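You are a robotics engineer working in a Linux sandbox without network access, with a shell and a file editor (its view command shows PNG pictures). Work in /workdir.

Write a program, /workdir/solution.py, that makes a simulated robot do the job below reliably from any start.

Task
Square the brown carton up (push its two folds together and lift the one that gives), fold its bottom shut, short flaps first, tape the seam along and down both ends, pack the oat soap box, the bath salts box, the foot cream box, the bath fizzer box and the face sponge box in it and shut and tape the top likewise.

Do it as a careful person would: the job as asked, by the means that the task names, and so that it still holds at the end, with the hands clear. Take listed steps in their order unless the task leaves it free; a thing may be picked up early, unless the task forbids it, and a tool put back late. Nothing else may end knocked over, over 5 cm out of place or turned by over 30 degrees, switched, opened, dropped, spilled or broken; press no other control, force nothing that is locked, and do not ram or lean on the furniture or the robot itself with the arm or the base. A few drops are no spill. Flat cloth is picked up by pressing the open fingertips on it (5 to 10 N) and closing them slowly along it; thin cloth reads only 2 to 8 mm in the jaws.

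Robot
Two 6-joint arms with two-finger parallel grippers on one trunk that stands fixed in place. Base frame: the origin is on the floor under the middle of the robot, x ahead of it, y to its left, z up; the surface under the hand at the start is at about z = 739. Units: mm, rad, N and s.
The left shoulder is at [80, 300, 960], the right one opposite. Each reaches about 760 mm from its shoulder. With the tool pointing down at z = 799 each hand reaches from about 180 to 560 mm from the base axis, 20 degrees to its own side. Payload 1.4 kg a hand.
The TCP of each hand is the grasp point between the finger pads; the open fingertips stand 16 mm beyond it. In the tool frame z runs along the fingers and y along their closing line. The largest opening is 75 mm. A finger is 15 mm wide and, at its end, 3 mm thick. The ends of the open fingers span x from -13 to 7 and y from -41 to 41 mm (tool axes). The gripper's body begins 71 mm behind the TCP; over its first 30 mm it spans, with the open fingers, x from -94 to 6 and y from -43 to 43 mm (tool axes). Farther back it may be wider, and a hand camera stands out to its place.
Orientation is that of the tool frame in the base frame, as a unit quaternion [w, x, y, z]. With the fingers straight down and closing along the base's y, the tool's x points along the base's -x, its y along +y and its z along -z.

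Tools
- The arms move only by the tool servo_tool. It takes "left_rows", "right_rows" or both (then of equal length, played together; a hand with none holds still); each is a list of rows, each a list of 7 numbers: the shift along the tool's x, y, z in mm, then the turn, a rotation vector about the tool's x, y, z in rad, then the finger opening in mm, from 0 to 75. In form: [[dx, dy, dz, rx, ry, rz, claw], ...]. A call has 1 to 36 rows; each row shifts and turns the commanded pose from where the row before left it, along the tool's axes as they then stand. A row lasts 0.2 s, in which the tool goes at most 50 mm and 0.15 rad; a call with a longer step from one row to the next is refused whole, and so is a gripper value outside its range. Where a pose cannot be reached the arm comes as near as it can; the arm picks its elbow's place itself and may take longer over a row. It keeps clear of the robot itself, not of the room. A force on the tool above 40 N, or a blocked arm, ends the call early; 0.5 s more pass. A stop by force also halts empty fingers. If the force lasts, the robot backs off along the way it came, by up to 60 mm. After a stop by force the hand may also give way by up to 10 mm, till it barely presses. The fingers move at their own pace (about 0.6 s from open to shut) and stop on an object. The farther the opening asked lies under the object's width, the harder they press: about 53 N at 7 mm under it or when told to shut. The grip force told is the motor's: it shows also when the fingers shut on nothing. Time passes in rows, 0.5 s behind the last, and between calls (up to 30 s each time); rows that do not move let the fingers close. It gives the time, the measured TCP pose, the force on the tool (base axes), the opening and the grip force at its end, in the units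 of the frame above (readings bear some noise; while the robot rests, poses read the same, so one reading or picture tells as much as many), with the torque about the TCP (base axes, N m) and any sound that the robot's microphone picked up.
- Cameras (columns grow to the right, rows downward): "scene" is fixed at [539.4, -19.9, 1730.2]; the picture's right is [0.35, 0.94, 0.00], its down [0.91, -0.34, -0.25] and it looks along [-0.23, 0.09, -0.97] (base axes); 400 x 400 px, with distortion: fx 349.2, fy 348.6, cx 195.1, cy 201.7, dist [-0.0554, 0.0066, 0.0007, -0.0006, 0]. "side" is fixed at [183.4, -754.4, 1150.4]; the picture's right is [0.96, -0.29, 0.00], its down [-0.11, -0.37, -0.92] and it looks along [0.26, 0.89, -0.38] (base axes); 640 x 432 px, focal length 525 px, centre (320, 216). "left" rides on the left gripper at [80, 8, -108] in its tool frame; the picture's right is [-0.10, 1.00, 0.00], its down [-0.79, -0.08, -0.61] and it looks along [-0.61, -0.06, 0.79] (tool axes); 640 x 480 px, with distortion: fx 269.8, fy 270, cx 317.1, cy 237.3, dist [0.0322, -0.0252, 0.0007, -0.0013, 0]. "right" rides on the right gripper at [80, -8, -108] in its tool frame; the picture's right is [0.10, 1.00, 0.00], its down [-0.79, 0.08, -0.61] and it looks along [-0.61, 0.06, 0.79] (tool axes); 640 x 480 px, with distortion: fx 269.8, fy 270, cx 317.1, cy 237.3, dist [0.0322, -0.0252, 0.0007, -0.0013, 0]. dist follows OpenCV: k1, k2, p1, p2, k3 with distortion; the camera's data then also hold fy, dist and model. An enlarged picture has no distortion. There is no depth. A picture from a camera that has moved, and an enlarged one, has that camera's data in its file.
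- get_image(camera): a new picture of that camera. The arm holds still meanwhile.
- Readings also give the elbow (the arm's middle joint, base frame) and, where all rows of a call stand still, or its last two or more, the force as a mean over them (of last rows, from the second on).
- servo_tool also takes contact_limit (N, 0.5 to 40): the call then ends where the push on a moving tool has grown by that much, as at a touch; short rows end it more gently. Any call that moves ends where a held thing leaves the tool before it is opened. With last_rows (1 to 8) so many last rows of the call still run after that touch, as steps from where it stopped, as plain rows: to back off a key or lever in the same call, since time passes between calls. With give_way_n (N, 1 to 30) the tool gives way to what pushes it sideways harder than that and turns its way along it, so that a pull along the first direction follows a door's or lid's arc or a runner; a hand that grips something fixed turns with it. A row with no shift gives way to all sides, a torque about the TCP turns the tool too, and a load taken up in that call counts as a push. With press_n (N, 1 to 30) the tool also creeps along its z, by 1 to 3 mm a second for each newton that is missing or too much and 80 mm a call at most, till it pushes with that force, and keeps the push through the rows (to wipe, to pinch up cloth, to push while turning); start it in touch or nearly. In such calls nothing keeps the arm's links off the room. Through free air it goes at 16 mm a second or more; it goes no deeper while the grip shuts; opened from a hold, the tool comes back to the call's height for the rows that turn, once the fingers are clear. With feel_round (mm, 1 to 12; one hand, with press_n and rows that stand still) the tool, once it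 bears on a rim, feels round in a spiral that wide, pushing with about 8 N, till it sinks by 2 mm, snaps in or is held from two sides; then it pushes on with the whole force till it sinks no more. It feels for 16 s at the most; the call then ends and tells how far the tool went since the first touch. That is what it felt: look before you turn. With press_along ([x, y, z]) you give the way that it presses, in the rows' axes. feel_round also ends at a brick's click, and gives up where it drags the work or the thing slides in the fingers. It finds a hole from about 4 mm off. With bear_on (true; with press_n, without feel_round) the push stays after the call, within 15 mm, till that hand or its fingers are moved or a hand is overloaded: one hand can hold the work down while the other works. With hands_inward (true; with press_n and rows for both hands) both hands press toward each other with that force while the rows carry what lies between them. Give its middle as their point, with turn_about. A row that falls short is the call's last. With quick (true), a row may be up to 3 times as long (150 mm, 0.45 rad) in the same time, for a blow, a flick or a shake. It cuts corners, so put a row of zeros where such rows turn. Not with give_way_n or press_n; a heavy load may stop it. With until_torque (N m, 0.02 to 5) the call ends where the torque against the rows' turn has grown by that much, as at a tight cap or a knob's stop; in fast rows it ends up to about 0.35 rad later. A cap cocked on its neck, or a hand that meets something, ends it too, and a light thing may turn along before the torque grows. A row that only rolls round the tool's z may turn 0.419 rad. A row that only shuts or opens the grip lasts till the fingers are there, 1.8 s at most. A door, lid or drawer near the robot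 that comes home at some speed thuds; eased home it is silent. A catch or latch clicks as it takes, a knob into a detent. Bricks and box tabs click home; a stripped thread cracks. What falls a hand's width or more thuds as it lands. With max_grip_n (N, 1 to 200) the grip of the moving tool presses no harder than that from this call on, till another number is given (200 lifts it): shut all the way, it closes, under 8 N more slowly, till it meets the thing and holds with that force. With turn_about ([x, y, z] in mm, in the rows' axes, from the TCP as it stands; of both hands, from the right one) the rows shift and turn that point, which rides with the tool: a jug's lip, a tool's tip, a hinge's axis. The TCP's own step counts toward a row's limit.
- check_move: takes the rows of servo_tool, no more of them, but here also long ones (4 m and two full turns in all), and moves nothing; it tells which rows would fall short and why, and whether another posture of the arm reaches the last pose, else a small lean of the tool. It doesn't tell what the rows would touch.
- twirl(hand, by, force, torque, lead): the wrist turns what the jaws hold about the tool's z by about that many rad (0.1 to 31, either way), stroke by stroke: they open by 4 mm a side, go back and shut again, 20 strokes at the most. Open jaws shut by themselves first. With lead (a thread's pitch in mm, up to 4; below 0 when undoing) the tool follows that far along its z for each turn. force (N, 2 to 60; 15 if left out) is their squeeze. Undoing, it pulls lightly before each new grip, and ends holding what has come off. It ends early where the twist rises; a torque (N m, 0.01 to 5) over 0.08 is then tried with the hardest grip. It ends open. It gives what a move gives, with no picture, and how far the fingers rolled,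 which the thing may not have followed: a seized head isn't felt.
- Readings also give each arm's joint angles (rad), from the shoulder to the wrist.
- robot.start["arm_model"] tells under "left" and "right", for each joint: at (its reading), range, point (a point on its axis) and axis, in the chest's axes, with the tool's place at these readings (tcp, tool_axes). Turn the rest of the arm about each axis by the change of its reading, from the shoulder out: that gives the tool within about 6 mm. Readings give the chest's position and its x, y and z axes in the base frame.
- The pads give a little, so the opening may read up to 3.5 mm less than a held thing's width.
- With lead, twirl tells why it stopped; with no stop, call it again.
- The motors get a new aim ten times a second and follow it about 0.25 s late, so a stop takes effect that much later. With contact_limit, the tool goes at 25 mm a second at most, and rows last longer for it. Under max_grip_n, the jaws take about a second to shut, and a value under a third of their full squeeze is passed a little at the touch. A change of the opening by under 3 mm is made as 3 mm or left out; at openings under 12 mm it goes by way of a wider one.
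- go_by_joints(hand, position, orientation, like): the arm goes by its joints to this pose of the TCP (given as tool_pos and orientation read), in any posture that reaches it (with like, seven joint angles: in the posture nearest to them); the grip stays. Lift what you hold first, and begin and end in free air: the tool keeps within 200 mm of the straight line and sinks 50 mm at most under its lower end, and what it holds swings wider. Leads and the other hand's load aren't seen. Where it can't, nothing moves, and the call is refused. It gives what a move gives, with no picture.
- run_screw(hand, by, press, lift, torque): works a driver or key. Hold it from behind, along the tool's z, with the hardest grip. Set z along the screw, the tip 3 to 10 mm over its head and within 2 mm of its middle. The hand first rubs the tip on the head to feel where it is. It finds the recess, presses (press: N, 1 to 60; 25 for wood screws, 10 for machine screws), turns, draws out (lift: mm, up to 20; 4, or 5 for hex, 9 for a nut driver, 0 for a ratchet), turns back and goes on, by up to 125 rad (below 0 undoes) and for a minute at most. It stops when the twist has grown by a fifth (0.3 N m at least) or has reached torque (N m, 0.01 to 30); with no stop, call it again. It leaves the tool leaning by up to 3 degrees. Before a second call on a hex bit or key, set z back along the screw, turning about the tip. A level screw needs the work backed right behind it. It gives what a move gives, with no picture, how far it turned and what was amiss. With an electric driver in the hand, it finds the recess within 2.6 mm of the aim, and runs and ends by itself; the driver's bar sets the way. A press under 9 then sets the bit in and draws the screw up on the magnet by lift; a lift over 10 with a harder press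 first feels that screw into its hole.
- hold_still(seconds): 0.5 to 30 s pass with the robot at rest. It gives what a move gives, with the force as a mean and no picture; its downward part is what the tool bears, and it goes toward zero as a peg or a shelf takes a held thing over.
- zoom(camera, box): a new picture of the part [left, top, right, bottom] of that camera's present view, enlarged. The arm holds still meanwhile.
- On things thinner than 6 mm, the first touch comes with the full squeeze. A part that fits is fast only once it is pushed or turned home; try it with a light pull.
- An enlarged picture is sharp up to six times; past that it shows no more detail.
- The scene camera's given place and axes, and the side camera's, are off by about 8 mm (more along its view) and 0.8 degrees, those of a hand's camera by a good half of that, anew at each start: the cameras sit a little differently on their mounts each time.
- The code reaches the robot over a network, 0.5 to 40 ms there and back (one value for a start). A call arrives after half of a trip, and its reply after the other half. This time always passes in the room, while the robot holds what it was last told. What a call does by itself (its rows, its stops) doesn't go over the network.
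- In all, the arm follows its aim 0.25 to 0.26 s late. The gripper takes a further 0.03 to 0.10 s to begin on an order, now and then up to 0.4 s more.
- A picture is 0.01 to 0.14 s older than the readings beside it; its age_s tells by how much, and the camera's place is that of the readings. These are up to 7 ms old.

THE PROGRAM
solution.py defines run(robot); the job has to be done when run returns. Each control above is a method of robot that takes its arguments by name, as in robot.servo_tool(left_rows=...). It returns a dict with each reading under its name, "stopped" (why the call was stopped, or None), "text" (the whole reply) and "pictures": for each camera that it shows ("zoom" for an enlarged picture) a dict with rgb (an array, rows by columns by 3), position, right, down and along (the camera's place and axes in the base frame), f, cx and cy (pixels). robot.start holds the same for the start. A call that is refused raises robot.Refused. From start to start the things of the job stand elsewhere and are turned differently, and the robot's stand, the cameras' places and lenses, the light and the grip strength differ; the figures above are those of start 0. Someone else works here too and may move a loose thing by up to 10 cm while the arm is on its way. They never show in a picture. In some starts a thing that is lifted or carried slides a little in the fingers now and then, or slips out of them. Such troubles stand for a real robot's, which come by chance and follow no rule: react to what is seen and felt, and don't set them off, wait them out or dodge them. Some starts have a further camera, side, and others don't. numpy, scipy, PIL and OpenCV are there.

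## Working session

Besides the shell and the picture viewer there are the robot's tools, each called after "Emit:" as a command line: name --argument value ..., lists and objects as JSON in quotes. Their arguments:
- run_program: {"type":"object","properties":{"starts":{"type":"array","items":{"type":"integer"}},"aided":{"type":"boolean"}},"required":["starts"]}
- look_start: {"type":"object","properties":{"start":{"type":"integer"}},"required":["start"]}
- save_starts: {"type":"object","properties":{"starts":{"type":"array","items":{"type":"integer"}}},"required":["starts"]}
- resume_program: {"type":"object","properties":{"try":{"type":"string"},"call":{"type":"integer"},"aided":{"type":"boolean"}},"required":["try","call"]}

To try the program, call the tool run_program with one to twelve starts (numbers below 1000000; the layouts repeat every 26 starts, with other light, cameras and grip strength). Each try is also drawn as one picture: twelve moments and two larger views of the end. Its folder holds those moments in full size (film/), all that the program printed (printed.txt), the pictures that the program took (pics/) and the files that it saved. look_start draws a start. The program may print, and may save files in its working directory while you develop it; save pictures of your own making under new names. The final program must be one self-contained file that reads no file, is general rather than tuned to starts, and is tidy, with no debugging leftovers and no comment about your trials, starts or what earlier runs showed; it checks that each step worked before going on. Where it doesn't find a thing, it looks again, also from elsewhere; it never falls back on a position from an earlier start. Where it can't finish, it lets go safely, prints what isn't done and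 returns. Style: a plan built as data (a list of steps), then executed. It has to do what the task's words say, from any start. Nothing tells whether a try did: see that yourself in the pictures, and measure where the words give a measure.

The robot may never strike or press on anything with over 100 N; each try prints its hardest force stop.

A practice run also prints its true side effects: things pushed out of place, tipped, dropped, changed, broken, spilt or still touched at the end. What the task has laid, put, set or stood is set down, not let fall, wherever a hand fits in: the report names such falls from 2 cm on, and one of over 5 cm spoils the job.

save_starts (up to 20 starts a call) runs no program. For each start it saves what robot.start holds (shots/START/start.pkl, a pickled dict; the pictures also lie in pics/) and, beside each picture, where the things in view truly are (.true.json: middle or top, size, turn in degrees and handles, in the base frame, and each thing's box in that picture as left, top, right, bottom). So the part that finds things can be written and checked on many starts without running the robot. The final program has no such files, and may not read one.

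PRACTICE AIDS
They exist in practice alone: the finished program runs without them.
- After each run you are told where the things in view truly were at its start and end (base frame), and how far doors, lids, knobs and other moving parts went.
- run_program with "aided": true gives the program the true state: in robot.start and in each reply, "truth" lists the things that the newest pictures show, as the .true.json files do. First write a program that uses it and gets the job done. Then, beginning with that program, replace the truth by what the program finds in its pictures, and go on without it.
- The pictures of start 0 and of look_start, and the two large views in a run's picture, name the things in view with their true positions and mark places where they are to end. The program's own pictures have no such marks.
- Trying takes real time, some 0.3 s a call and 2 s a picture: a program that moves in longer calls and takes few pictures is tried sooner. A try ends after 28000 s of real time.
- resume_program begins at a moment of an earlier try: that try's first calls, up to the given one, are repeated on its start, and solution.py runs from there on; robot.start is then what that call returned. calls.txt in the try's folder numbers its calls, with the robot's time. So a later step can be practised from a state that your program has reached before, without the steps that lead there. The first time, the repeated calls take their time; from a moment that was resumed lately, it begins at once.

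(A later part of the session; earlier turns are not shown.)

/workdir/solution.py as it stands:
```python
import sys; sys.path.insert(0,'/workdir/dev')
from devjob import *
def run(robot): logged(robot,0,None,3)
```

Emit:
run_program --starts '[1,13,16,17]' --aided true

```text
start 1: the program ran to its end; ended at 1679 s after 907 calls; force stops 0; side effects: none; picture: runs/083_start1/film.png
truly, at the start (base frame, mm): brown carton middle [496.0, -67.0, 732.0], turned -114.0 degrees; oat soap box middle [653.0, 165.0, 753.0], turned 71.0 degrees; brown carton inside top [456.0, -48.0, 808.0], turned -114.0 degrees; bath salts box middle [568.0, 193.0, 756.0], turned 76.0 degrees; foot cream box middle [640.0, 273.0, 753.0], turned -15.0 degrees; bath fizzer box middle [707.0, 336.0, 757.0], turned -21.0 degrees; face sponge box middle [621.0, 360.0, 752.0], turned -12.0 degrees; brown carton back bottom flap middle [354.0, -167.0, 741.0], turned to 0.0 degrees (shut 90.0, open 0.0); brown carton right bottom flap middle [343.0, -201.0, 734.0], turned to -0.0 degrees (shut 90.0, open 0.0); brown carton front bottom flap middle [415.0, -30.0, 732.0], turned to 0.0 degrees (shut 90.0, open 0.0); brown carton back wall middle [435.0, -203.0, 741.0], turned to 178.0 degrees (shut 90.0, open 0.0); brown carton left bottom flap middle [433.0, 0.0, 738.0], turned to 0.0 degrees (shut 90.0, open 0.0); brown carton right wall middle [421.0, -236.0, 734.0], turned to 2.0 degrees (shut 90.0, open 0.0); brown carton left wall middle [511.0, -35.0, 738.0], turned to 2.0 degrees (shut 90.0, open 0.0); brown carton back top flap middle [516.0, -240.0, 741.0], turned to 0.0 degrees (shut 90.0, open 0.0); brown carton right top flap middle [498.0, -270.0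, 734.0], turned to -0.0 degrees (shut 90.0, open 0.0)
truly, at the end (base frame, mm): brown carton middle [557.0, 30.0, 782.0], turned -34.0 degrees; oat soap box middle [484.0, -72.0, 751.0], turned 146.0 degrees; brown carton inside top [513.0, -33.0, 738.0], turned -34.0 degrees; bath salts box middle [539.0, 7.0, 756.0], turned -31.0 degrees; foot cream box middle [513.0, -36.0, 753.0], turned -33.0 degrees; bath fizzer box middle [499.0, -62.0, 789.0], turned -122.0 degrees; face sponge box middle [538.0, -8.0, 790.0], turned -31.0 degrees; red tape gun middle [390.0, -459.0, 766.0], turned -13.0 degrees; tape tray middle [401.0, -458.0, 736.0], turned -105.0 degrees; brown carton back wall middle [473.0, -99.0, 782.0], turned to 91.6 degrees (shut 90.0, open 0.0); brown carton back top flap middle [495.0, -67.0, 833.0], turned to 90.3 degrees (shut 90.0, open 0.0); brown carton left wall middle [422.0, 29.0, 782.0], turned to 88.4 degrees (shut 90.0, open 0.0); brown carton left top flap middle [455.0, 8.0, 829.0], turned to 90.0 degrees (shut 90.0, open 0.0); brown carton right top flap middle [575.0, -77.0, 829.0], turned to 90.0 degrees (shut 90.0, open 0.0)
truly, parts that move: brown carton back bottom flap turns from 90 (shut) to 0 (open) degrees: 0 at the start, -11.4 to 90 on the way, 90 at the end; brown carton right bottom flap turns from 90 (shut) to 0 (open) degrees: -0 at the start, -0 to 145.5 on the way, 89.7 at the end; brown carton front bottom flap turns from 90 (shut) to 0 (open) degrees: 0 at the start, -1.5 to 90.3 on the way, 90 at the end; brown carton back wall turns from 90 (shut) to 0 (open) degrees: 178 at the start, 45 to 178 on the way, 91.6 at the end; brown carton left bottom flap turns from 90 (shut) to 0 (open) degrees: 0 at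 the start, 0 to 143.3 on the way, 89.7 at the end; brown carton right wall turns from 90 (shut) to 0 (open) degrees: 2 at the start, 2 to 135 on the way, 88.4 at the end; brown carton left wall turns from 90 (shut) to 0 (open) degrees: 2 at the start, 2 to 135 on the way, 88.4 at the end; brown carton back top flap turns from 90 (shut) to 0 (open) degrees: 0 at the start, -1.6 to 90.3 on the way, 90.3 at the end
[6] the tape does not hold the flaps
[10] the oat soap box does not show in the carton
[11] the gap between the boxes is too narrow
[16] the fingertips have slipped
[16] the fingertips have slipped
last step 18

start 13: the program ran to its end; ended at 714 s after 308 calls; force stops 0; side effects: none; picture: runs/083_start13/film.png
truly, at the start (base frame, mm): brown carton middle [474.0, 43.0, 745.0], turned -93.0 degrees; oat soap box middle [369.0, 291.0, 766.0], turned 28.0 degrees; brown carton inside top [430.0, 45.0, 821.0], turned -93.0 degrees; bath salts box middle [325.0, 370.0, 769.0], turned 33.0 degrees; foot cream box middle [432.0, 380.0, 766.0], turned -58.0 degrees; bath fizzer box middle [524.0, 380.0, 770.0], turned -64.0 degrees; face sponge box middle [477.0, 457.0, 765.0], turned -55.0 degrees; brown carton front bottom flap middle [385.0, 47.0, 745.0], turned to 0.0 degrees (shut 90.0, open 0.0); brown carton back bottom flap middle [378.0, -102.0, 754.0], turned to 0.0 degrees (shut 90.0, open 0.0); brown carton left bottom flap middle [391.0, 82.0, 751.0], turned to 0.0 degrees (shut 90.0, open 0.0); gift tray middle [419.0, 373.0, 749.0], turned -60.0 degrees; brown carton right bottom flap middle [380.0, -138.0, 747.0], turned to -0.0 degrees (shut 90.0, open 0.0); brown carton back wall middle [467.0, -107.0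, 754.0], turned to 178.0 degrees (shut 90.0, open 0.0); brown carton left wall middle [476.0, 78.0, 751.0], turned to 2.0 degrees (shut 90.0, open 0.0); brown carton right wall middle [465.0, -142.0, 747.0], turned to 2.0 degrees (shut 90.0, open 0.0); brown carton front top flap middle [563.0, 39.0, 745.0], turned to 0.0 degrees (shut 90.0, open 0.0)
truly, at the end (base frame, mm): brown carton middle [450.0, -108.0, 869.0], turned -35.0 degrees; oat soap box middle [368.0, 293.0, 766.0], turned 28.0 degrees; brown carton inside top [494.0, -45.0, 914.0], turned -35.0 degrees; bath salts box middle [325.0, 371.0, 769.0], turned 33.0 degrees; foot cream box middle [431.0, 381.0, 766.0], turned -58.0 degrees; bath fizzer box middle [524.0, 381.0, 770.0], turned -64.0 degrees; face sponge box middle [477.0, 458.0, 765.0], turned -55.0 degrees; brown carton left bottom flap middle [434.0, -5.0, 917.0], turned to 88.1 degrees (shut 90.0, open 0.0); brown carton left wall middle [403.0, 18.0, 869.0], turned to 88.3 degrees (shut 90.0, open 0.0); brown carton front bottom flap middle [465.0, -86.0, 947.0], turned to 44.1 degrees (shut 90.0, open 0.0); brown carton left top flap middle [403.0, 18.0, 784.0], turned to 0.0 degrees (shut 90.0, open 0.0); brown carton back bottom flap middle [526.0, -6.0, 947.0], turned to 44.2 degrees (shut 90.0, open 0.0); brown carton front top flap middle [450.0, -108.0, 780.0], turned to -0.2 degrees (shut 90.0, open 0.0); brown carton back wall middle [541.0, 16.0, 869.0], turned to 91.7 degrees (shut 90.0, open 0.0); brown carton right bottom flap middle [557.0, -87.0, 917.0], turned to 88.1 degrees (shut 90.0, open 0.0); red tape gun middle [405.0, -225.0, 776.0], turned -38.0 degrees
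truly, parts that move: brown carton front bottom flap turns from 90 (shut) to 0 (open) degrees: 0 at the start, 0 to 56.4 on the way, 44.1 at the end; brown carton back bottom flap turns from 90 (shut) to 0 (open) degrees: 0 at the start, -12.5 to 49.2 on the way, 44.2 at the end; brown carton left bottom flap turns from 90 (shut) to 0 (open) degrees: 0 at the start, 0 to 142.2 on the way, 88.1 at the end; brown carton right bottom flap turns from 90 (shut) to 0 (open) degrees: -0 at the start, -0 to 145.6 on the way, 88.1 at the end; brown carton back wall turns from 90 (shut) to 0 (open) degrees: 178 at the start, 45 to 178 on the way, 91.7 at the end; brown carton left wall turns from 90 (shut) to 0 (open) degrees: 2 at the start, 2 to 135 on the way, 88.3 at the end; brown carton right wall turns from 90 (shut) to 0 (open) degrees: 2 at the start, 2 to 135 on the way, 88.3 at the end; brown carton front top flap turns from 90 (shut) to 0 (open) degrees: 0 at the start, -0.2 to 1.7 on the way, -0.2 at the end
[2] stopped in row 3 (right hand): the held thing left the tool; the comma
[2] stopped in row 2 (right hand): the held thing left the tool; the comma
[6] the tape gun has been moved
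[6] the tape gun has been moved
[6] the tape gun has been moved
[6] STOPPED
last step 6

start 16: the program ran to its end; ended at 869 s after 405 calls; force stops 0; side effects: none; picture: runs/083_start16/film.png
truly, at the start (base frame, mm): oat soap box middle [508.0, 223.0, 766.0], turned 65.0 degrees; brown carton inside top [417.0, 18.0, 821.0], turned -101.0 degrees; bath salts box middle [426.0, 260.0, 769.0], turned 70.0 degrees; foot cream box middle [505.0, 332.0, 766.0], turned -21.0 degrees; bath fizzer box middle [579.0, 387.0, 770.0], turned -27.0 degrees; face sponge box middle [495.0, 421.0, 765.0], turned -18.0 degrees; brown carton back bottom flap middle [344.0, -120.0, 754.0], turned to 0.0 degrees (shut 90.0, open 0.0); brown carton right bottom flap middle [341.0, -155.0, 747.0], turned to -0.0 degrees (shut 90.0, open 0.0); brown carton front bottom flap middle [373.0, 27.0, 744.0], turned to 0.0 degrees (shut 90.0, open 0.0); brown carton left bottom flap middle [384.0, 61.0, 751.0], turned to 0.0 degrees (shut 90.0, open 0.0); brown carton back wall middle [432.0, -137.0, 754.0], turned to 178.0 degrees (shut 90.0, open 0.0); brown carton right wall middle [425.0, -172.0, 747.0], turned to 2.0 degrees (shut 90.0, open 0.0); brown carton left wall middle [467.0, 44.0, 751.0], turned to 2.0 degrees (shut 90.0, open 0.0); brown carton back top flap middle [519.0, -154.0, 754.0], turned to 0.0 degrees (shut 90.0, open 0.0); gift tray middle [500.0, 319.0, 749.0], turned -23.0 degrees; brown carton front top flap middle [548.0, -7.0, 744.0], turned to 0.0 degrees (shut 90.0, open 0.0)
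truly, at the end (base frame, mm): brown carton middle [459.0, -70.0, 869.0], turned -18.0 degrees; oat soap box middle [508.0, 223.0, 766.0], turned 65.0 degrees; brown carton inside top [483.0, 3.0, 914.0], turned -18.0 degrees; bath salts box middle [426.0, 260.0, 769.0], turned 70.0 degrees; foot cream box middle [505.0, 332.0, 766.0], turned -21.0 degrees; bath fizzer box middle [579.0, 387.0, 770.0], turned -27.0 degrees; face sponge box middle [495.0, 421.0, 765.0], turned -18.0 degrees; brown carton left wall middle [379.0, 37.0, 869.0], turned to 87.8 degrees (shut 90.0, open 0.0); brown carton left bottom flap middle [415.0, 24.0, 916.0], turned to 90.1 degrees (shut 90.0, open 0.0); brown carton front bottom flap middle [471.0, -34.0, 920.0], turned to 90.3 degrees (shut 90.0, open 0.0); brown carton left top flap middle [379.0, 37.0, 784.0], turned to -0.0 degrees (shut 90.0, open 0.0); brown carton back bottom flap middle [500.0, 38.0, 920.0], turned to 90.2 degrees (shut 90.0, open 0.0); brown carton front top flap middle [459.0, -69.0, 780.0], turned to 1.1 degrees (shut 90.0, open 0.0); brown carton back wall middle [512.0, 74.0, 869.0], turned to 92.2 degrees (shut 90.0, open 0.0); brown carton right bottom flap middle [556.0, -20.0, 916.0], turned to 90.1 degrees (shut 90.0, open 0.0); red tape gun middle [403.0, -188.0, 776.0], turned -38.0 degrees
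truly, parts that move: brown carton back bottom flap turns from 90 (shut) to 0 (open) degrees: 0 at the start, -15.2 to 90.3 on the way, 90.2 at the end; brown carton right bottom flap turns from 90 (shut) to 0 (open) degrees: -0 at the start, -0 to 145.2 on the way, 90.1 at the end; brown carton front bottom flap turns from 90 (shut) to 0 (open) degrees: 0 at the start, 0 to 90.4 on the way, 90.3 at the end; brown carton left bottom flap turns from 90 (shut) to 0 (open) degrees: 0 at the start, 0 to 145.9 on the way, 90.1 at the end; brown carton back wall turns from 90 (shut) to 0 (open) degrees: 178 at the start, 45 to 178 on the way, 92.2 at the end; brown carton right wall turns from 90 (shut) to 0 (open) degrees: 2 at the start, 2 to 135 on the way, 87.8 at the end; brown carton left wall turns from 90 (shut) to 0 (open) degrees: 2 at the start, 2 to 135 on the way, 87.8 at the end; brown carton back top flap turns from 90 (shut) to 0 (open) degrees: 0 at the start, 0 to 2.2 on the way, 0.3 at the end
[6] the tape gun has been moved
[6] the tape does not stick
[6] the tape gun has been moved
[6] STOPPED
last step 6

start 17: the program ran to its end; ended at 705 s after 288 calls; force stops 0; side effects: none; picture: runs/083_start17/film.png
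truly, at the start (base frame, mm): brown carton middle [501.0, 172.0, 735.0], turned -55.0 degrees; oat soap box middle [420.0, 455.0, 756.0], turned -150.0 degrees; brown carton inside top [464.0, 147.0, 812.0], turned -55.0 degrees; bath salts box middle [466.0, 377.0, 759.0], turned -145.0 degrees; foot cream box middle [360.0, 365.0, 756.0], turned 124.0 degrees; bath fizzer box middle [267.0, 362.0, 760.0], turned 118.0 degrees; face sponge box middle [316.0, 286.0, 755.0], turned 127.0 degrees; gift tray middle [372.0, 372.0, 740.0], turned 122.0 degrees; brown carton left bottom flap middle [411.0, 153.0, 741.0], turned to 0.0 degrees (shut 90.0, open 0.0); brown carton front bottom flap middle [428.0, 122.0, 735.0], turned to 0.0 degrees (shut 90.0, open 0.0); brown carton back bottom flap middle [513.0, -2.0, 744.0], turned to 0.0 degrees (shut 90.0, open 0.0); brown carton right bottom flap middle [536.0, -28.0, 737.0], turned to -0.0 degrees (shut 90.0, open 0.0); brown carton left wall middle [481.0, 201.0, 741.0], turned to 2.0 degrees (shut 90.0, open 0.0); brown carton back wall middle [586.0, 49.0, 744.0], turned to 178.0 degrees (shut 90.0, open 0.0); brown carton right wall middle [606.0, 20.0, 737.0], turned to 2.0 degrees (shut 90.0, open 0.0); brown carton left top flap middle [551.0, 249.0, 741.0], turned to 0.0 degrees (shut 90.0, open 0.0)
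truly, at the end (base frame, mm): brown carton middle [452.0, -19.0, 860.0], turned -69.0 degrees; oat soap box middle [421.0, 455.0, 756.0], turned -151.0 degrees; brown carton inside top [524.0, 8.0, 904.0], turned -69.0 degrees; bath salts box middle [465.0, 377.0, 759.0], turned -146.0 degrees; foot cream box middle [362.0, 363.0, 756.0], turned 125.0 degrees; bath fizzer box middle [267.0, 363.0, 760.0], turned 117.0 degrees; face sponge box middle [315.0, 290.0, 755.0], turned 126.0 degrees; brown carton front bottom flap middle [452.0, -19.0, 948.0], turned to 0.1 degrees (shut 90.0, open 0.0); brown carton left bottom flap middle [486.0, 108.0, 944.0], turned to 9.1 degrees (shut 90.0, open 0.0); brown carton left wall middle [484.0, 114.0, 860.0], turned to 91.0 degrees (shut 90.0, open 0.0); brown carton right bottom flap middle [552.0, -68.0, 931.0], turned to 50.6 degrees (shut 90.0, open 0.0); brown carton front top flap middle [452.0, -19.0, 771.0], turned to -0.4 degrees (shut 90.0, open 0.0); brown carton right wall middle [563.0, -95.0, 860.0], turned to 91.0 degrees (shut 90.0, open 0.0); brown carton left top flap middle [484.0, 114.0, 775.0], turned to -0.1 degrees (shut 90.0, open 0.0); gift tray middle [371.0, 373.0, 740.0], turned 121.0 degrees; brown carton back bottom flap middle [597.0, 39.0, 948.0], turned to -3.2 degrees (shut 90.0, open 0.0)
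truly, parts that move: brown carton left bottom flap turns from 90 (shut) to 0 (open) degrees: 0 at the start, -0.8 to 11 on the way, 9.1 at the end; brown carton front bottom flap turns from 90 (shut) to 0 (open) degrees: 0 at the start, 0 to 2.8 on the way, 0.1 at the end; brown carton back bottom flap turns from 90 (shut) to 0 (open) degrees: 0 at the start, -14.3 to 0.1 on the way, -3.2 at the end; brown carton right bottom flap turns from 90 (shut) to 0 (open) degrees: -0 at the start, -0 to 76.8 on the way, 50.6 at the end; brown carton left wall turns from 90 (shut) to 0 (open) degrees: 2 at the start, 2 to 135 on the way, 91 at the end; brown carton back wall turns from 90 (shut) to 0 (open) degrees: 178 at the start, 45 to 178 on the way, 89 at the end; brown carton right wall turns from 90 (shut) to 0 (open) degrees: 2 at the start, 2 to 135 on the way, 91 at the end; brown carton left top flap turns from 90 (shut) to 0 (open) degrees: 0 at the start, -0.1 to 0 on the way, -0.1 at the end
[1] a fingertip has slipped over its fold
[4] a short flap does not stay down
[4] a short flap does not stay down
[4] a short flap does not stay down
[4] STOPPED
last step 4
```

```bash
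cd /workdir; ls; wc -l src/*.py; cat go.sh lg.sh
```

```text
__pycache__
cal
dev
dry.sh
dsum.sh
go.sh
last.sh
lg.sh
old
pics
runs
shots
solution.py
src
start0
tools.py
v
   209 src/a_geometry.py
   317 src/b_motion.py
   227 src/c_vision.py
   332 src/d_find.py
   238 src/e_paths.py
   225 src/f_bench.py
   602 src/g_job.py
  2150 total
cat > /workdir/solution.py <<F
import sys; sys.path.insert(0,'/workdir/dev')
from devjob import *
def run(robot): logged(robot,$1)
F
# lg.sh RUN FROMSTEP [TOSTEP] [exclude]
sed -n "/^== $2 /,/^== ${3:-99} /p" runs/$1/log.txt | grep -vE "${4:-lags|roll |station}" | cut -c1-135
```

```bash
cd /workdir; cat src/a_geometry.py src/b_motion.py
```

```text
import contextlib
import functools
import itertools
import math
import re
from collections import namedtuple

import cv2
import numpy as np
from scipy import ndimage, optimize
from scipy.spatial.transform import Rotation

# ---------------------------------------------------------------- geometry

EX, EY, UP = np.eye(3)
ZERO = np.zeros(3)
SIDE = {"left": 1, "right": -1}
OTHER = {"left": "right", "right": "left"}


class Failed(Exception):
    """A step did not reach its goal."""


def vec(*parts):
    return np.array(parts, float)


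def norm(v):
    return np.sqrt(np.square(v).sum(-1))


def unit(v):
    v = np.asarray(v, float)
    return v / norm(v)[..., None]


def cos(degrees):
    return np.cos(np.radians(degrees))


def sin(degrees):
    return np.sin(np.radians(degrees))


def heading(v):
    return np.degrees(np.arctan2(v[1], v[0]))


def wrap(degrees, period=360):
    return (degrees + period / 2) % period - period / 2


def turn(axis, degrees):
    return cv2.Rodrigues(unit(axis) * math.radians(degrees))[0]


def turn_vector(R):
    return Rotation.from_matrix(R).as_rotvec()


def axes(z, x):
    """The frame with this z whose x lies nearest to the given one."""
    z = unit(z)
    x = unit(x - z * np.dot(x, z))
    y = z[1] * x[2] - z[2] * x[1], z[2] * x[0] - z[0] * x[2], z[0] * x[1] - z[1] * x[0]
    return np.array([x, y, z]).T


class Pose:
    def __init__(self, p=ZERO, R=np.eye(3)):
        self.p, self.R = np.array(p, float), R

    def __matmul__(self, other):
        if isinstance(other, Pose):
            return Pose(self.p + self.R @ other.p, self.R @ other.R)
        return self.p + np.asarray(other, float) @ self.R.T

    def __add__(self, shift):
        return Pose(self.p + shift, self.R)

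    def inverse(self):
        return Pose(-self.R.T @ self.p, self.R.T)

    def toward(self, other, share):
        step = Rotation.from_rotvec(turn_vector(self.R.T @ other.R) * share)
        return Pose(self.p + (other.p - self.p) * share, self.R @ step.as_matrix())

    def back(self, distance):
        return self + -distance * self.R[:, 2]


def apart(a, b):
    """How far two poses lie apart, with a degree counted as 2 mm."""
    return norm(a.p - b.p) + 2 * np.degrees(norm(turn_vector(a.R.T @ b.R)))


Block = namedtuple("Block", "pose half")


def block_gap(balls, block):
    """Least distance from balls (..., n, 4) to a block."""
    d = np.abs((balls[..., :3] - block.pose.p) @ block.pose.R) - block.half
    return (norm(np.maximum(d, 0)) + np.minimum(d.max(-1), 0) - balls[..., 3]).min(-1)


def ball_gap(a, b):
    p, q = a[..., :3], b[..., :3]
    square = (p * p).sum(-1)[..., None] + (q * q).sum(-1)[..., None, :]
    square = square - 2 * p @ np.swapaxes(q, -1, -2)
    return (np.sqrt(np.abs(square)) - a[..., None, 3] - b[..., None, :, 3]).min((-1, -2))


# ---------------------------------------------------------------- arm model

SHOULDER = vec(60, 300, 960)
UPPER_ARM, FOREARM, WRIST_LINK, ELBOW_BEND = 264, 252.2, 74, 0.24
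WRIST_TO_TCP = vec(44, 0, 166.3)
TIP = vec(0, 0, 16)
FINGERTIP_BALLS = 6
JOINT_LOW = vec(-2.58, -1.535, 0.035, -1.535, 0.035, -2.059)
JOINT_HIGH = vec(3.02, 2.059, 3.054, 1.535, 3.106, 2.059)
JOINT_STIFFNESS = vec(80, 80, 80, 10, 10, 10) * 1000
ROBOT_BLOCKS = [Block(Pose((60, 0, 862)), vec(120, 415, 31)),
                Block(Pose((0, 0, 1300)), vec(45, 45, 420))]


def forward(hand, q):
    """Tool places, tool axes and link points for joint angles (..., 6)."""
    q = np.asarray(q, float)[..., None]
    s = -SIDE[hand]
    ahead = np.cos(q[..., 0, :]) * EX + s * np.sin(q[..., 0, :]) * EY
    across = np.cos(q[..., 0, :]) * EY - s * np.sin(q[..., 0, :]) * EX

    def along(angle):
        return ahead * np.cos(angle) + UP * np.sin(angle)

    a1 = np.pi / 2 - q[..., 1, :]
    a2 = a1 - q[..., 2, :] + ELBOW_BEND
    a3 = a2 - q[..., 3, :] - ELBOW_BEND
    shoulder = SHOULDER * (1, -s, 1) + 20 * ahead
    elbow = shoulder + UPPER_ARM * along(a1)
    pitch = elbow + FOREARM * along(a2)
    link, out = along(a3), along(a3 + np.pi / 2)
    wrist = pitch + WRIST_LINK * link
    yaw, roll = q[..., 4, :] - np.pi / 2, q[..., 5, :]
    z = link * np.cos(yaw) - s * across * np.sin(yaw)
    side = across * np.cos(yaw) + s * link * np.sin(yaw)
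    x = -out * np.cos(roll) + s * side * np.sin(roll)
    y = side * np.cos(roll) + s * out * np.sin(roll)
    R = np.stack([x, y, z], -1)
    return wrist + R @ WRIST_TO_TCP, R, (shoulder, elbow, pitch, wrist, along(a2 + np.pi / 2), out)


def tool_pose(hand, q):
    return Pose(*forward(hand, q)[:2])


def joints(hand, pose):
    """Joint angles for a tool pose, and a margin to the stretched and the folded arm."""
    s = -SIDE[hand]
    vx, vy, vz = (pose.p - pose.R @ WRIST_TO_TCP - SHOULDER * (1, -s, 1)).tolist()
    swing, radius = math.atan2(vy, vx), math.hypot(vx, vy)
    ahead, across, up = (turn(UP, -math.degrees(swing)) @ pose.R).tolist()
    a3 = math.atan2(up[2], ahead[2])
    a3 -= 2 * math.pi * (a3 > 2)
    out = [u * math.cos(a3) - a * math.sin(a3) for a, u in zip(ahead, up)]
    far, high = radius - 20 - WRIST_LINK * math.cos(a3), vz - WRIST_LINK * math.sin(a3)
    span = math.hypot(far, high)
    bend = math.acos(min(1, (span ** 2 - UPPER_ARM ** 2 - FOREARM ** 2) / (2 * UPPER_ARM * FOREARM))
                     if span > 20 else -1)
    a1 = math.atan2(high, far) + math.atan2(FOREARM * math.sin(bend),
                                            UPPER_ARM + FOREARM * math.cos(bend))
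    q = vec(s * swing, math.pi / 2 - a1, bend + ELBOW_BEND, a1 - bend - a3 - ELBOW_BEND,
            math.atan2(math.hypot(ahead[2], up[2]), s * across[2]), math.atan2(s * out[1], -out[0]))
    return q, min(512 - span, radius - 90) / 150


def joint_torque(hand, q, point, force):
    """Joint torques (N mm) that put out a force at a point given in the tool frame."""
    p, R, _ = forward(hand, q + 1e-5 * np.eye(7, 6, -1))
    places = p + R @ point
    return (places[1:] - places[0]) @ force / 1e-5


@functools.lru_cache(maxsize=64)
def hand_balls(hand, grip):
    """Balls (x, y, z, radius) that fill the gripper, from its tips on, and its camera."""
    finger = [(0, 14, 2), (0, 6, 3), (-3, -4, 4), (-2, -15, 5), (-14, -15, 5), (-2, -30, 7),
              (-18, -30, 7), (-30, -32, 6), (-3, -46, 9), (-25, -46, 9), (-48, -48, 8),
              (-5, -62, 11), (-30, -62, 11), (-55, -62, 10), (-80, -63, 9)]
    balls = [(x, s * (grip / 2 + r), z, r) for x, z, r in finger for s in (-1, 1)]
    balls += [(-44, 0, z, 31) for z in (-100, -125, -150, -175)] + [(-85, 0, -105, 14)]
    balls += [(x, y, -84, 14) for x in (-82, -57, -32, -6) for y in (-30, 0, 30)]
    balls += [(x, SIDE[hand] * x / 10, 0.12 * x - 122, 7) for x in (0, 15, 30, 45, 60)]
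    return np.array(balls + [(86, 8 * SIDE[hand], -116, 16)], float)


def arm_balls(hand, q, carried):
    """Balls of the whole arm at joint angles (n, 6), with those that the tool carries."""
    p, R, (shoulder, elbow, pitch, wrist, over, out) = forward(hand, q)
    links = [(shoulder + (elbow - shoulder) * t, 40) for t in np.linspace(0.3, 1, 5)]
    links += [(elbow + (pitch - elbow) * t + 55 * (1 - t) * over, 36) for t in np.linspace(0, 1, 8)]
    links += [(wrist + 45 * out, 30), (wrist + 68 * out, 31),
              (pitch + (wrist - pitch) / 3 + 25 * out, 28)]
    centres = np.concatenate([p[:, None] + carried[:, :3] @ np.swapaxes(R, 1, 2),
                              np.stack([c for c, _ in links], 1)], 1)
    radii = np.concatenate([carried[:, 3], [r for _, r in links]])
    return np.dstack([centres, np.broadcast_to(radii, centres.shape[:2])])
from a_geometry import *

# ---------------------------------------------------------------- motion

Aim = namedtuple("Aim", "pose grip force near", defaults=(None, ZERO, ()))
Aim.__doc__ = """A tool pose, the finger opening, the force to put on the work there,
and the blocks that nothing but shut fingertips may touch."""
Load = namedtuple("Load", "names grasp balls weight centre contact")
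Load.__doc__ = """What a hand carries: the names of its blocks, the tool's pose on it, and in the
tool frame the balls that fill it, its weight's centre and the point that does the work."""
NO_LOAD = Load((), Pose(), np.zeros((0, 4)), 0, ZERO, TIP)
DOWN = axes(-UP, -EX)
TURNS = [turn(UP, way) @ turn(EY, -lean) @ turn(UP, roll - way) @ DOWN
         for lean in range(0, 76, 15)
         for way in np.linspace(0, 360, max(1, round(22 * sin(lean))), endpoint=False)
         for roll in range(0, 360, 30)]
PARKED = vec(0.1, -0.7, 2.1, 1.15, 1.57, 0)


def tip_at(point, R):
    return Pose(point - R @ TIP, R)


def shifted(path, by):
    return [aim._replace(pose=aim.pose + by) for aim in path]


class Arm:
    """One arm. Its poses are true ones; its joint angles and its command are the motors'."""

    def __init__(self, hand):
        self.hand = hand
        self.base, self.offsets = Pose(), np.zeros(6)
        self.aim = self.command = None
        self.load, self.push, self.astray = NO_LOAD, ZERO, False

    def pose_at(self, q):
        return self.base @ tool_pose(self.hand, q + self.offsets)

    def solve(self, pose):
        """Joint angles for a pose, and how far (rad) they are from any limit."""
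        q, margin = joints(self.hand, self.base.inverse() @ pose)
        q -= self.offsets
        return q, min(margin, *(q - JOINT_LOW).tolist(), *(JOINT_HIGH - q).tolist())

    def joints(self):
        return self.solve(self.aim.pose)[0]

    def yielding(self, aim):
        """The joint angles under whose command the soft joints come to rest at the aim."""
        q = self.solve(aim.pose)[0]
        torque = joint_torque(self.hand, q + self.offsets, self.load.contact, aim.force)
        torque += joint_torque(self.hand, q + self.offsets, self.load.centre, UP * self.load.weight)
        return np.clip(q + torque / JOINT_STIFFNESS, JOINT_LOW, JOINT_HIGH)

    def balls(self, q, grip=None):
        grip = self.aim.grip if grip is None else grip
        carried = np.vstack([hand_balls(self.hand, grip), self.load.balls])
        balls = arm_balls(self.hand, np.atleast_2d(q) + self.offsets, carried)
        balls[..., :3] = self.base @ balls[..., :3]
        return balls


class Rig:
    """The robot, its last readings and the blocks that its arms keep clear of."""

    def __init__(self, robot):
        self.robot = robot
        self.reading = robot.start
        self.arms = {h: Arm(h) for h in SIDE}
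        self.blocks = {}
        self.sounds = []
        self.random = np.random.default_rng(0)
        self.take_stock()

    def take_stock(self):
        """Take the measured poses for the commanded ones."""
        for h, arm in self.arms.items():
            arm.command, arm.astray = self.read_pose(h), False
            arm.aim = Aim(self.pose(h), 0 if arm.load.weight else min(75, max(0, self.width(h))))

    def read_pose(self, hand):
        w, x, y, z = self.reading[hand + "_orientation"]
        return Pose(self.reading[hand + "_tool_pos"], Rotation.from_quat([x, y, z, w]).as_matrix())

    def angles(self, hand):
        return joints(hand, self.read_pose(hand))[0]

    def pose(self, hand):
        return self.arms[hand].pose_at(self.angles(hand))

    def width(self, hand):
        return self.reading[hand + "_width"]

    def force(self, hand):
        return vec(*self.reading.get(hand + "_mean force", self.reading[hand + "_force"]))

    def wait(self, seconds):
        self.reading = self.robot.hold_still(seconds=seconds)

    def move(self, paths, speed=25, rest=0):
        """Lead the hands through lists of aims, together, at so many mm a row."""
        paths = {h: [p] if isinstance(p, Aim) else p for h, p in paths.items()}
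        tracks = {h: [self.arms[h].aim] for h in paths}
        for i in range(max(map(len, paths.values()))):
            legs, count = {}, 1
            for h, path in paths.items():
                a, b = tracks[h][-1], path[min(i, len(path) - 1)]
                legs[h] = a, b
                contact = self.arms[h].load.contact
                count = max(count, norm(b.pose.p - a.pose.p) / speed, norm(b.force - a.force) / 4,
                            norm(b.pose @ contact - a.pose @ contact) / speed,
                            norm(turn_vector(a.pose.R.T @ b.pose.R)) / min(0.13, speed / 150))
            count = int(np.ceil(count - 1e-6))
            for h, (a, b) in legs.items():
                pivot = Pose(self.arms[h].load.contact)
                tracks[h] += [Aim((a.pose @ pivot).toward(b.pose @ pivot, t) @ pivot.inverse(),
                                  a.grip if b.grip is None else b.grip,
                                  a.force + (b.force - a.force) * t)
                              for t in np.arange(1, count + 1) / count]
        steps = [{h: track[k] for h, track in tracks.items()}
                 for k in range(1, len(tracks[next(iter(tracks))]))]
        self.play(steps + steps[-1:] * rest)

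    def play(self, steps, **options):
        rows = {h: [] for h in steps[0]}
        for step in steps:
            commands = {h: tool_pose(h, self.arms[h].yielding(aim)) for h, aim in step.items()}
            jumps = [self.arms[h].command.inverse() @ c for h, c in commands.items()]
            count = 1 + int(max(max(norm(j.p) / 49, norm(turn_vector(j.R)) / 0.147) for j in jumps))
            for h, aim in step.items():
                arm = self.arms[h]
                first = arm.command
                for t in np.arange(1, count + 1) / count:
                    command = first.toward(commands[h], t)
                    row = arm.command.inverse() @ command
                    rows[h].append([float(v) for v in (*row.p, *turn_vector(row.R), aim.grip)])
                    arm.command, arm.aim, arm.push = command, aim, aim.force
        for k in range(0, len(next(iter(rows.values()))), 36):
            self.reading = self.robot.servo_tool(**{h + "_rows": r[k:k + 36] for h, r in rows.items()}, **options)
            self.sounds += re.findall(r"\w+", str(self.reading.get("heard", "")))
            trouble = self.reading["stopped"]
            for h, arm in self.arms.items():
                arm.astray |= h + " hand out of reach" in self.reading["text"]
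                if arm.load.weight and (self.width(h) < 12 or h + " hand): the held thing left" in str(trouble)):
                    trouble, arm.load = "the %s has slipped from the fingers" % arm.load.names[0], NO_LOAD
            if self.reading["stopped"]:
                self.take_stock()
            if trouble:
                raise Failed(trouble)

    def resync(self, hand):
        """After a row that fell short, bring the robot's command back to the one kept here."""
        arm = self.arms[hand]
        if arm.astray:
            x, y, z, w = Rotation.from_matrix(arm.command.R).as_quat().tolist()
            with contextlib.suppress(self.robot.Refused):
                self.reading = self.robot.go_by_joints(hand=hand, position=arm.command.p.tolist(),
                                                       orientation=[w, x, y, z])
                arm.astray = False

    def shift(self, hand, by, **options):
        aim = self.arms[hand].aim
        self.move({hand: Aim(aim.pose + by, aim.grip)}, **options)

    def grip(self, hand, opening, force=200):
        self.play([{hand: self.arms[hand].aim._replace(grip=opening)}] * 3, max_grip_n=force)

    def lag(self, hand, aim):
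        contact = self.arms[hand].load.contact
        return aim.pose @ contact - self.pose(hand) @ contact

    def steer(self, hand, path, speed, limit=20):
        """Follow a path aim by aim, making up for where the soft arm comes to rest; gives the last lag."""
        trim = ZERO
        for aim in path:
            self.move({hand: aim._replace(pose=aim.pose + trim)}, speed, rest=1)
            lag = self.lag(hand, aim)
            if norm(lag) > limit:
                raise Failed("the %s hand has met something on its way" % hand)
            trim = np.clip(trim + 0.7 * lag, -8, 8)
        return lag

    def lead(self, paths, speed):
        """Follow paths with a thing between both hands' tips, squeezing along the line between them."""
        trims, swing = {h: ZERO for h in SIDE}, np.eye(3)
        for pair in zip(*(paths[h] for h in SIDE)):
            aims = dict(zip(SIDE, pair))
            self.move({h: aim._replace(pose=aim.pose + trims[h], force=swing @ aim.force)
                       for h, aim in aims.items()}, speed, rest=1)
            lags = {h: self.lag(h, aim) * (1, 1, 0) for h, aim in aims.items()}
            line = pair[0].pose @ TIP - pair[1].pose @ TIP
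            askew = lags["left"] - lags["right"]
            trims = {h: np.clip(trims[h] + 0.5 * (lags[h] - s * unit(line) * (askew @ unit(line)) / 2), -30, 30)
                     for h, s in SIDE.items()}
            swing = turn(UP, heading(line - askew) - heading(line))
            self.lags = getattr(self, "lags", [])[-12:] + ["%d,%d/%d,%d" % (*lags["left"][:2], *lags["right"][:2])]  # DEV
            if max(map(norm, lags.values())) > 45:
                raise Failed("the fingertips have slipped")

    def gaps(self, hand, q, grip=None, ignore=()):
        """Clearance (mm) of the arm at each of the joint angles."""
        balls = self.arms[hand].balls(q, grip)
        ignore = (*ignore, *self.arms[hand].load.names)
        blocks = ROBOT_BLOCKS + [b for name, b in self.blocks.items() if name not in ignore]
        gaps = [block_gap(balls, block) for block in blocks]
        if "other arm" not in ignore:
            other = self.arms[OTHER[hand]]
            gaps.append(ball_gap(balls, other.balls(other.joints())) - 10)
        return np.min(gaps, 0)

    def ease(self, paths, ignore=(), beat=-np.inf):
        """How easily the paths can be followed; below zero they cannot."""
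        score, angles = 1, {}
        for h, path in paths.items():
            angles[h] = []
            for aim in path:
                q, margin = self.arms[h].solve(aim.pose)
                score = min(score, margin - 0.05)
                if score <= beat:
                    return score
                angles[h].append(q)
        for h, path in paths.items():
            for aim, q in zip(path, angles[h]):
                if aim.near and score > beat:
                    balls = self.arms[h].balls(q, aim.grip)[:, 0 if aim.grip else FINGERTIP_BALLS:]
                    score = min(score, *(block_gap(balls, block)[0] / 25 for block in aim.near))
        if score <= beat:
            return score
        grips = {h: max(a.grip or 0 for a in path) for h, path in paths.items()}
        if len(paths) == 2:
            ignore = (*ignore, "other arm")
            left, right = (arm.balls(angles[h] + [arm.yielding(aim) for aim in paths[h]], grips[h])
                           for h, arm in self.arms.items())
            score = min(score, (ball_gap(left, right).min() - 8) / 50)
        for h in paths:
            score = min(score, self.gaps(h, angles[h], grips[h], ignore).min() / 60)
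        return score

    def best(self, make, options, ignore=(), enough=np.inf, least=-np.inf):
        """The easiest of the paths that make(*option) gives: (ease, option, paths)."""
        best = (least, None, None)
        for option in options:
            paths = make(*option)
            score = self.ease(paths, ignore, best[0]) if paths else least
            if score > best[0]:
                best = (score, option, paths)
            if score >= enough:
                break
        return best

    def route(self, hand, goal, grip, ignore):
        """Joint angles that lead from the arm's aim to the goal through free air."""
        first = self.arms[hand].joints()
        ends = np.array([first, goal])
        weight = vec(450, 450, 400, 250, 200, 130) + 150 * bool(self.arms[hand].load.weight > 3)
        end_gaps = self.gaps(hand, ends, grip, ignore)

        def free(a, b, room):
            q = np.linspace(a, b, int(norm((b - a) * weight) / 20) + 2)
            away = norm((q[:, None] - ends) * weight)
            needed = np.minimum(room, (end_gaps - 3 + 0.1 * away).min(1))
            return all((self.gaps(hand, q[k::3], grip, ignore) >= needed[k::3]).all()
                       for k in (1, 0, 2)[:len(q)])

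        def length(way):
            return norm(np.diff(way, axis=0) * weight).sum()

        low, high = JOINT_LOW + vec(.2, .8, .5, .1, .25, .1), JOINT_HIGH - vec(.2, .2, .1, .1, .25, .1)
        for room, spread in ((35, 0.5), (25, 0.8), (15, 1.2), (8, 1.2)):
            ways = [ends]
            for _ in range(300):
                size = spread * self.random.uniform(0.2, 1)
                common = self.random.normal(0, size, 6)
                shares = [(0.5,), (0.1, 0.9), (0, 1), (0.1,), (0.9,)][self.random.integers(5)]
                vias = [first + (goal - first) * t + common + self.random.normal(0, size / 3, 6)
                        for t in shares]
                ways.append(np.array([first, *np.clip(vias, low, high), goal]))
            for way in sorted(ways, key=length):
                if all(free(a, b, room) for a, b in zip(way, way[1:])):
                    return way
        raise Failed("no free way for the %s arm" % hand)

    def travel(self, hand, aim, ignore=(), speed=40):
        """Go to an aim round everything known."""
        grip = self.arms[hand].aim.grip if aim.grip is None else aim.grip
        way = self.route(hand, self.arms[hand].solve(aim.pose)[0], grip, ignore)
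        path = []
        for a, b in zip(way, way[1:]):
            line = np.linspace(a, b, 9)
            p, R, _ = forward(hand, line)
            rows = max(norm(np.diff(p + R @ self.arms[hand].load.contact, axis=0)).max() / speed,
                       norm(np.diff(p, axis=0)).max() / speed,
                       norm(turn_vector(np.swapaxes(R[:-1], 1, 2) @ R[1:])).max() / 0.125,
                       np.abs(b - a).max() / 8 / 0.2) * 8.4
            path += [Aim(self.arms[hand].pose_at(q), grip) for q in np.linspace(a, b, int(rows) + 2)[1:]]
            path.append(path[-1])
        self.resync(hand)
        self.move({hand: path}, speed)
        self.resync(hand)

    def park(self, *hands):
        for h in hands or SIDE:
            if norm(self.arms[h].joints() - PARKED) > 0.02:
                self.travel(h, Aim(self.arms[h].pose_at(PARKED)))

    def withdraw(self):
        """Ease off whatever the hands press on, and raise them till they are clear."""
        paths = {}
        for h, arm in self.arms.items():
            paths[h] = [Aim(arm.aim.pose + -15 * arm.push / max(norm(arm.push), 1), arm.aim.grip)]
            while len(paths[h]) < 11 and self.gaps(h, arm.solve(paths[h][-1].pose)[0], None, ["other arm"]) < 15:
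                higher = paths[h][-1].pose.back(8) + 14 * UP
                if arm.solve(higher)[1] < 0:
                    break
                paths[h].append(Aim(higher, arm.aim.grip))
        self.move(paths, 12)
```

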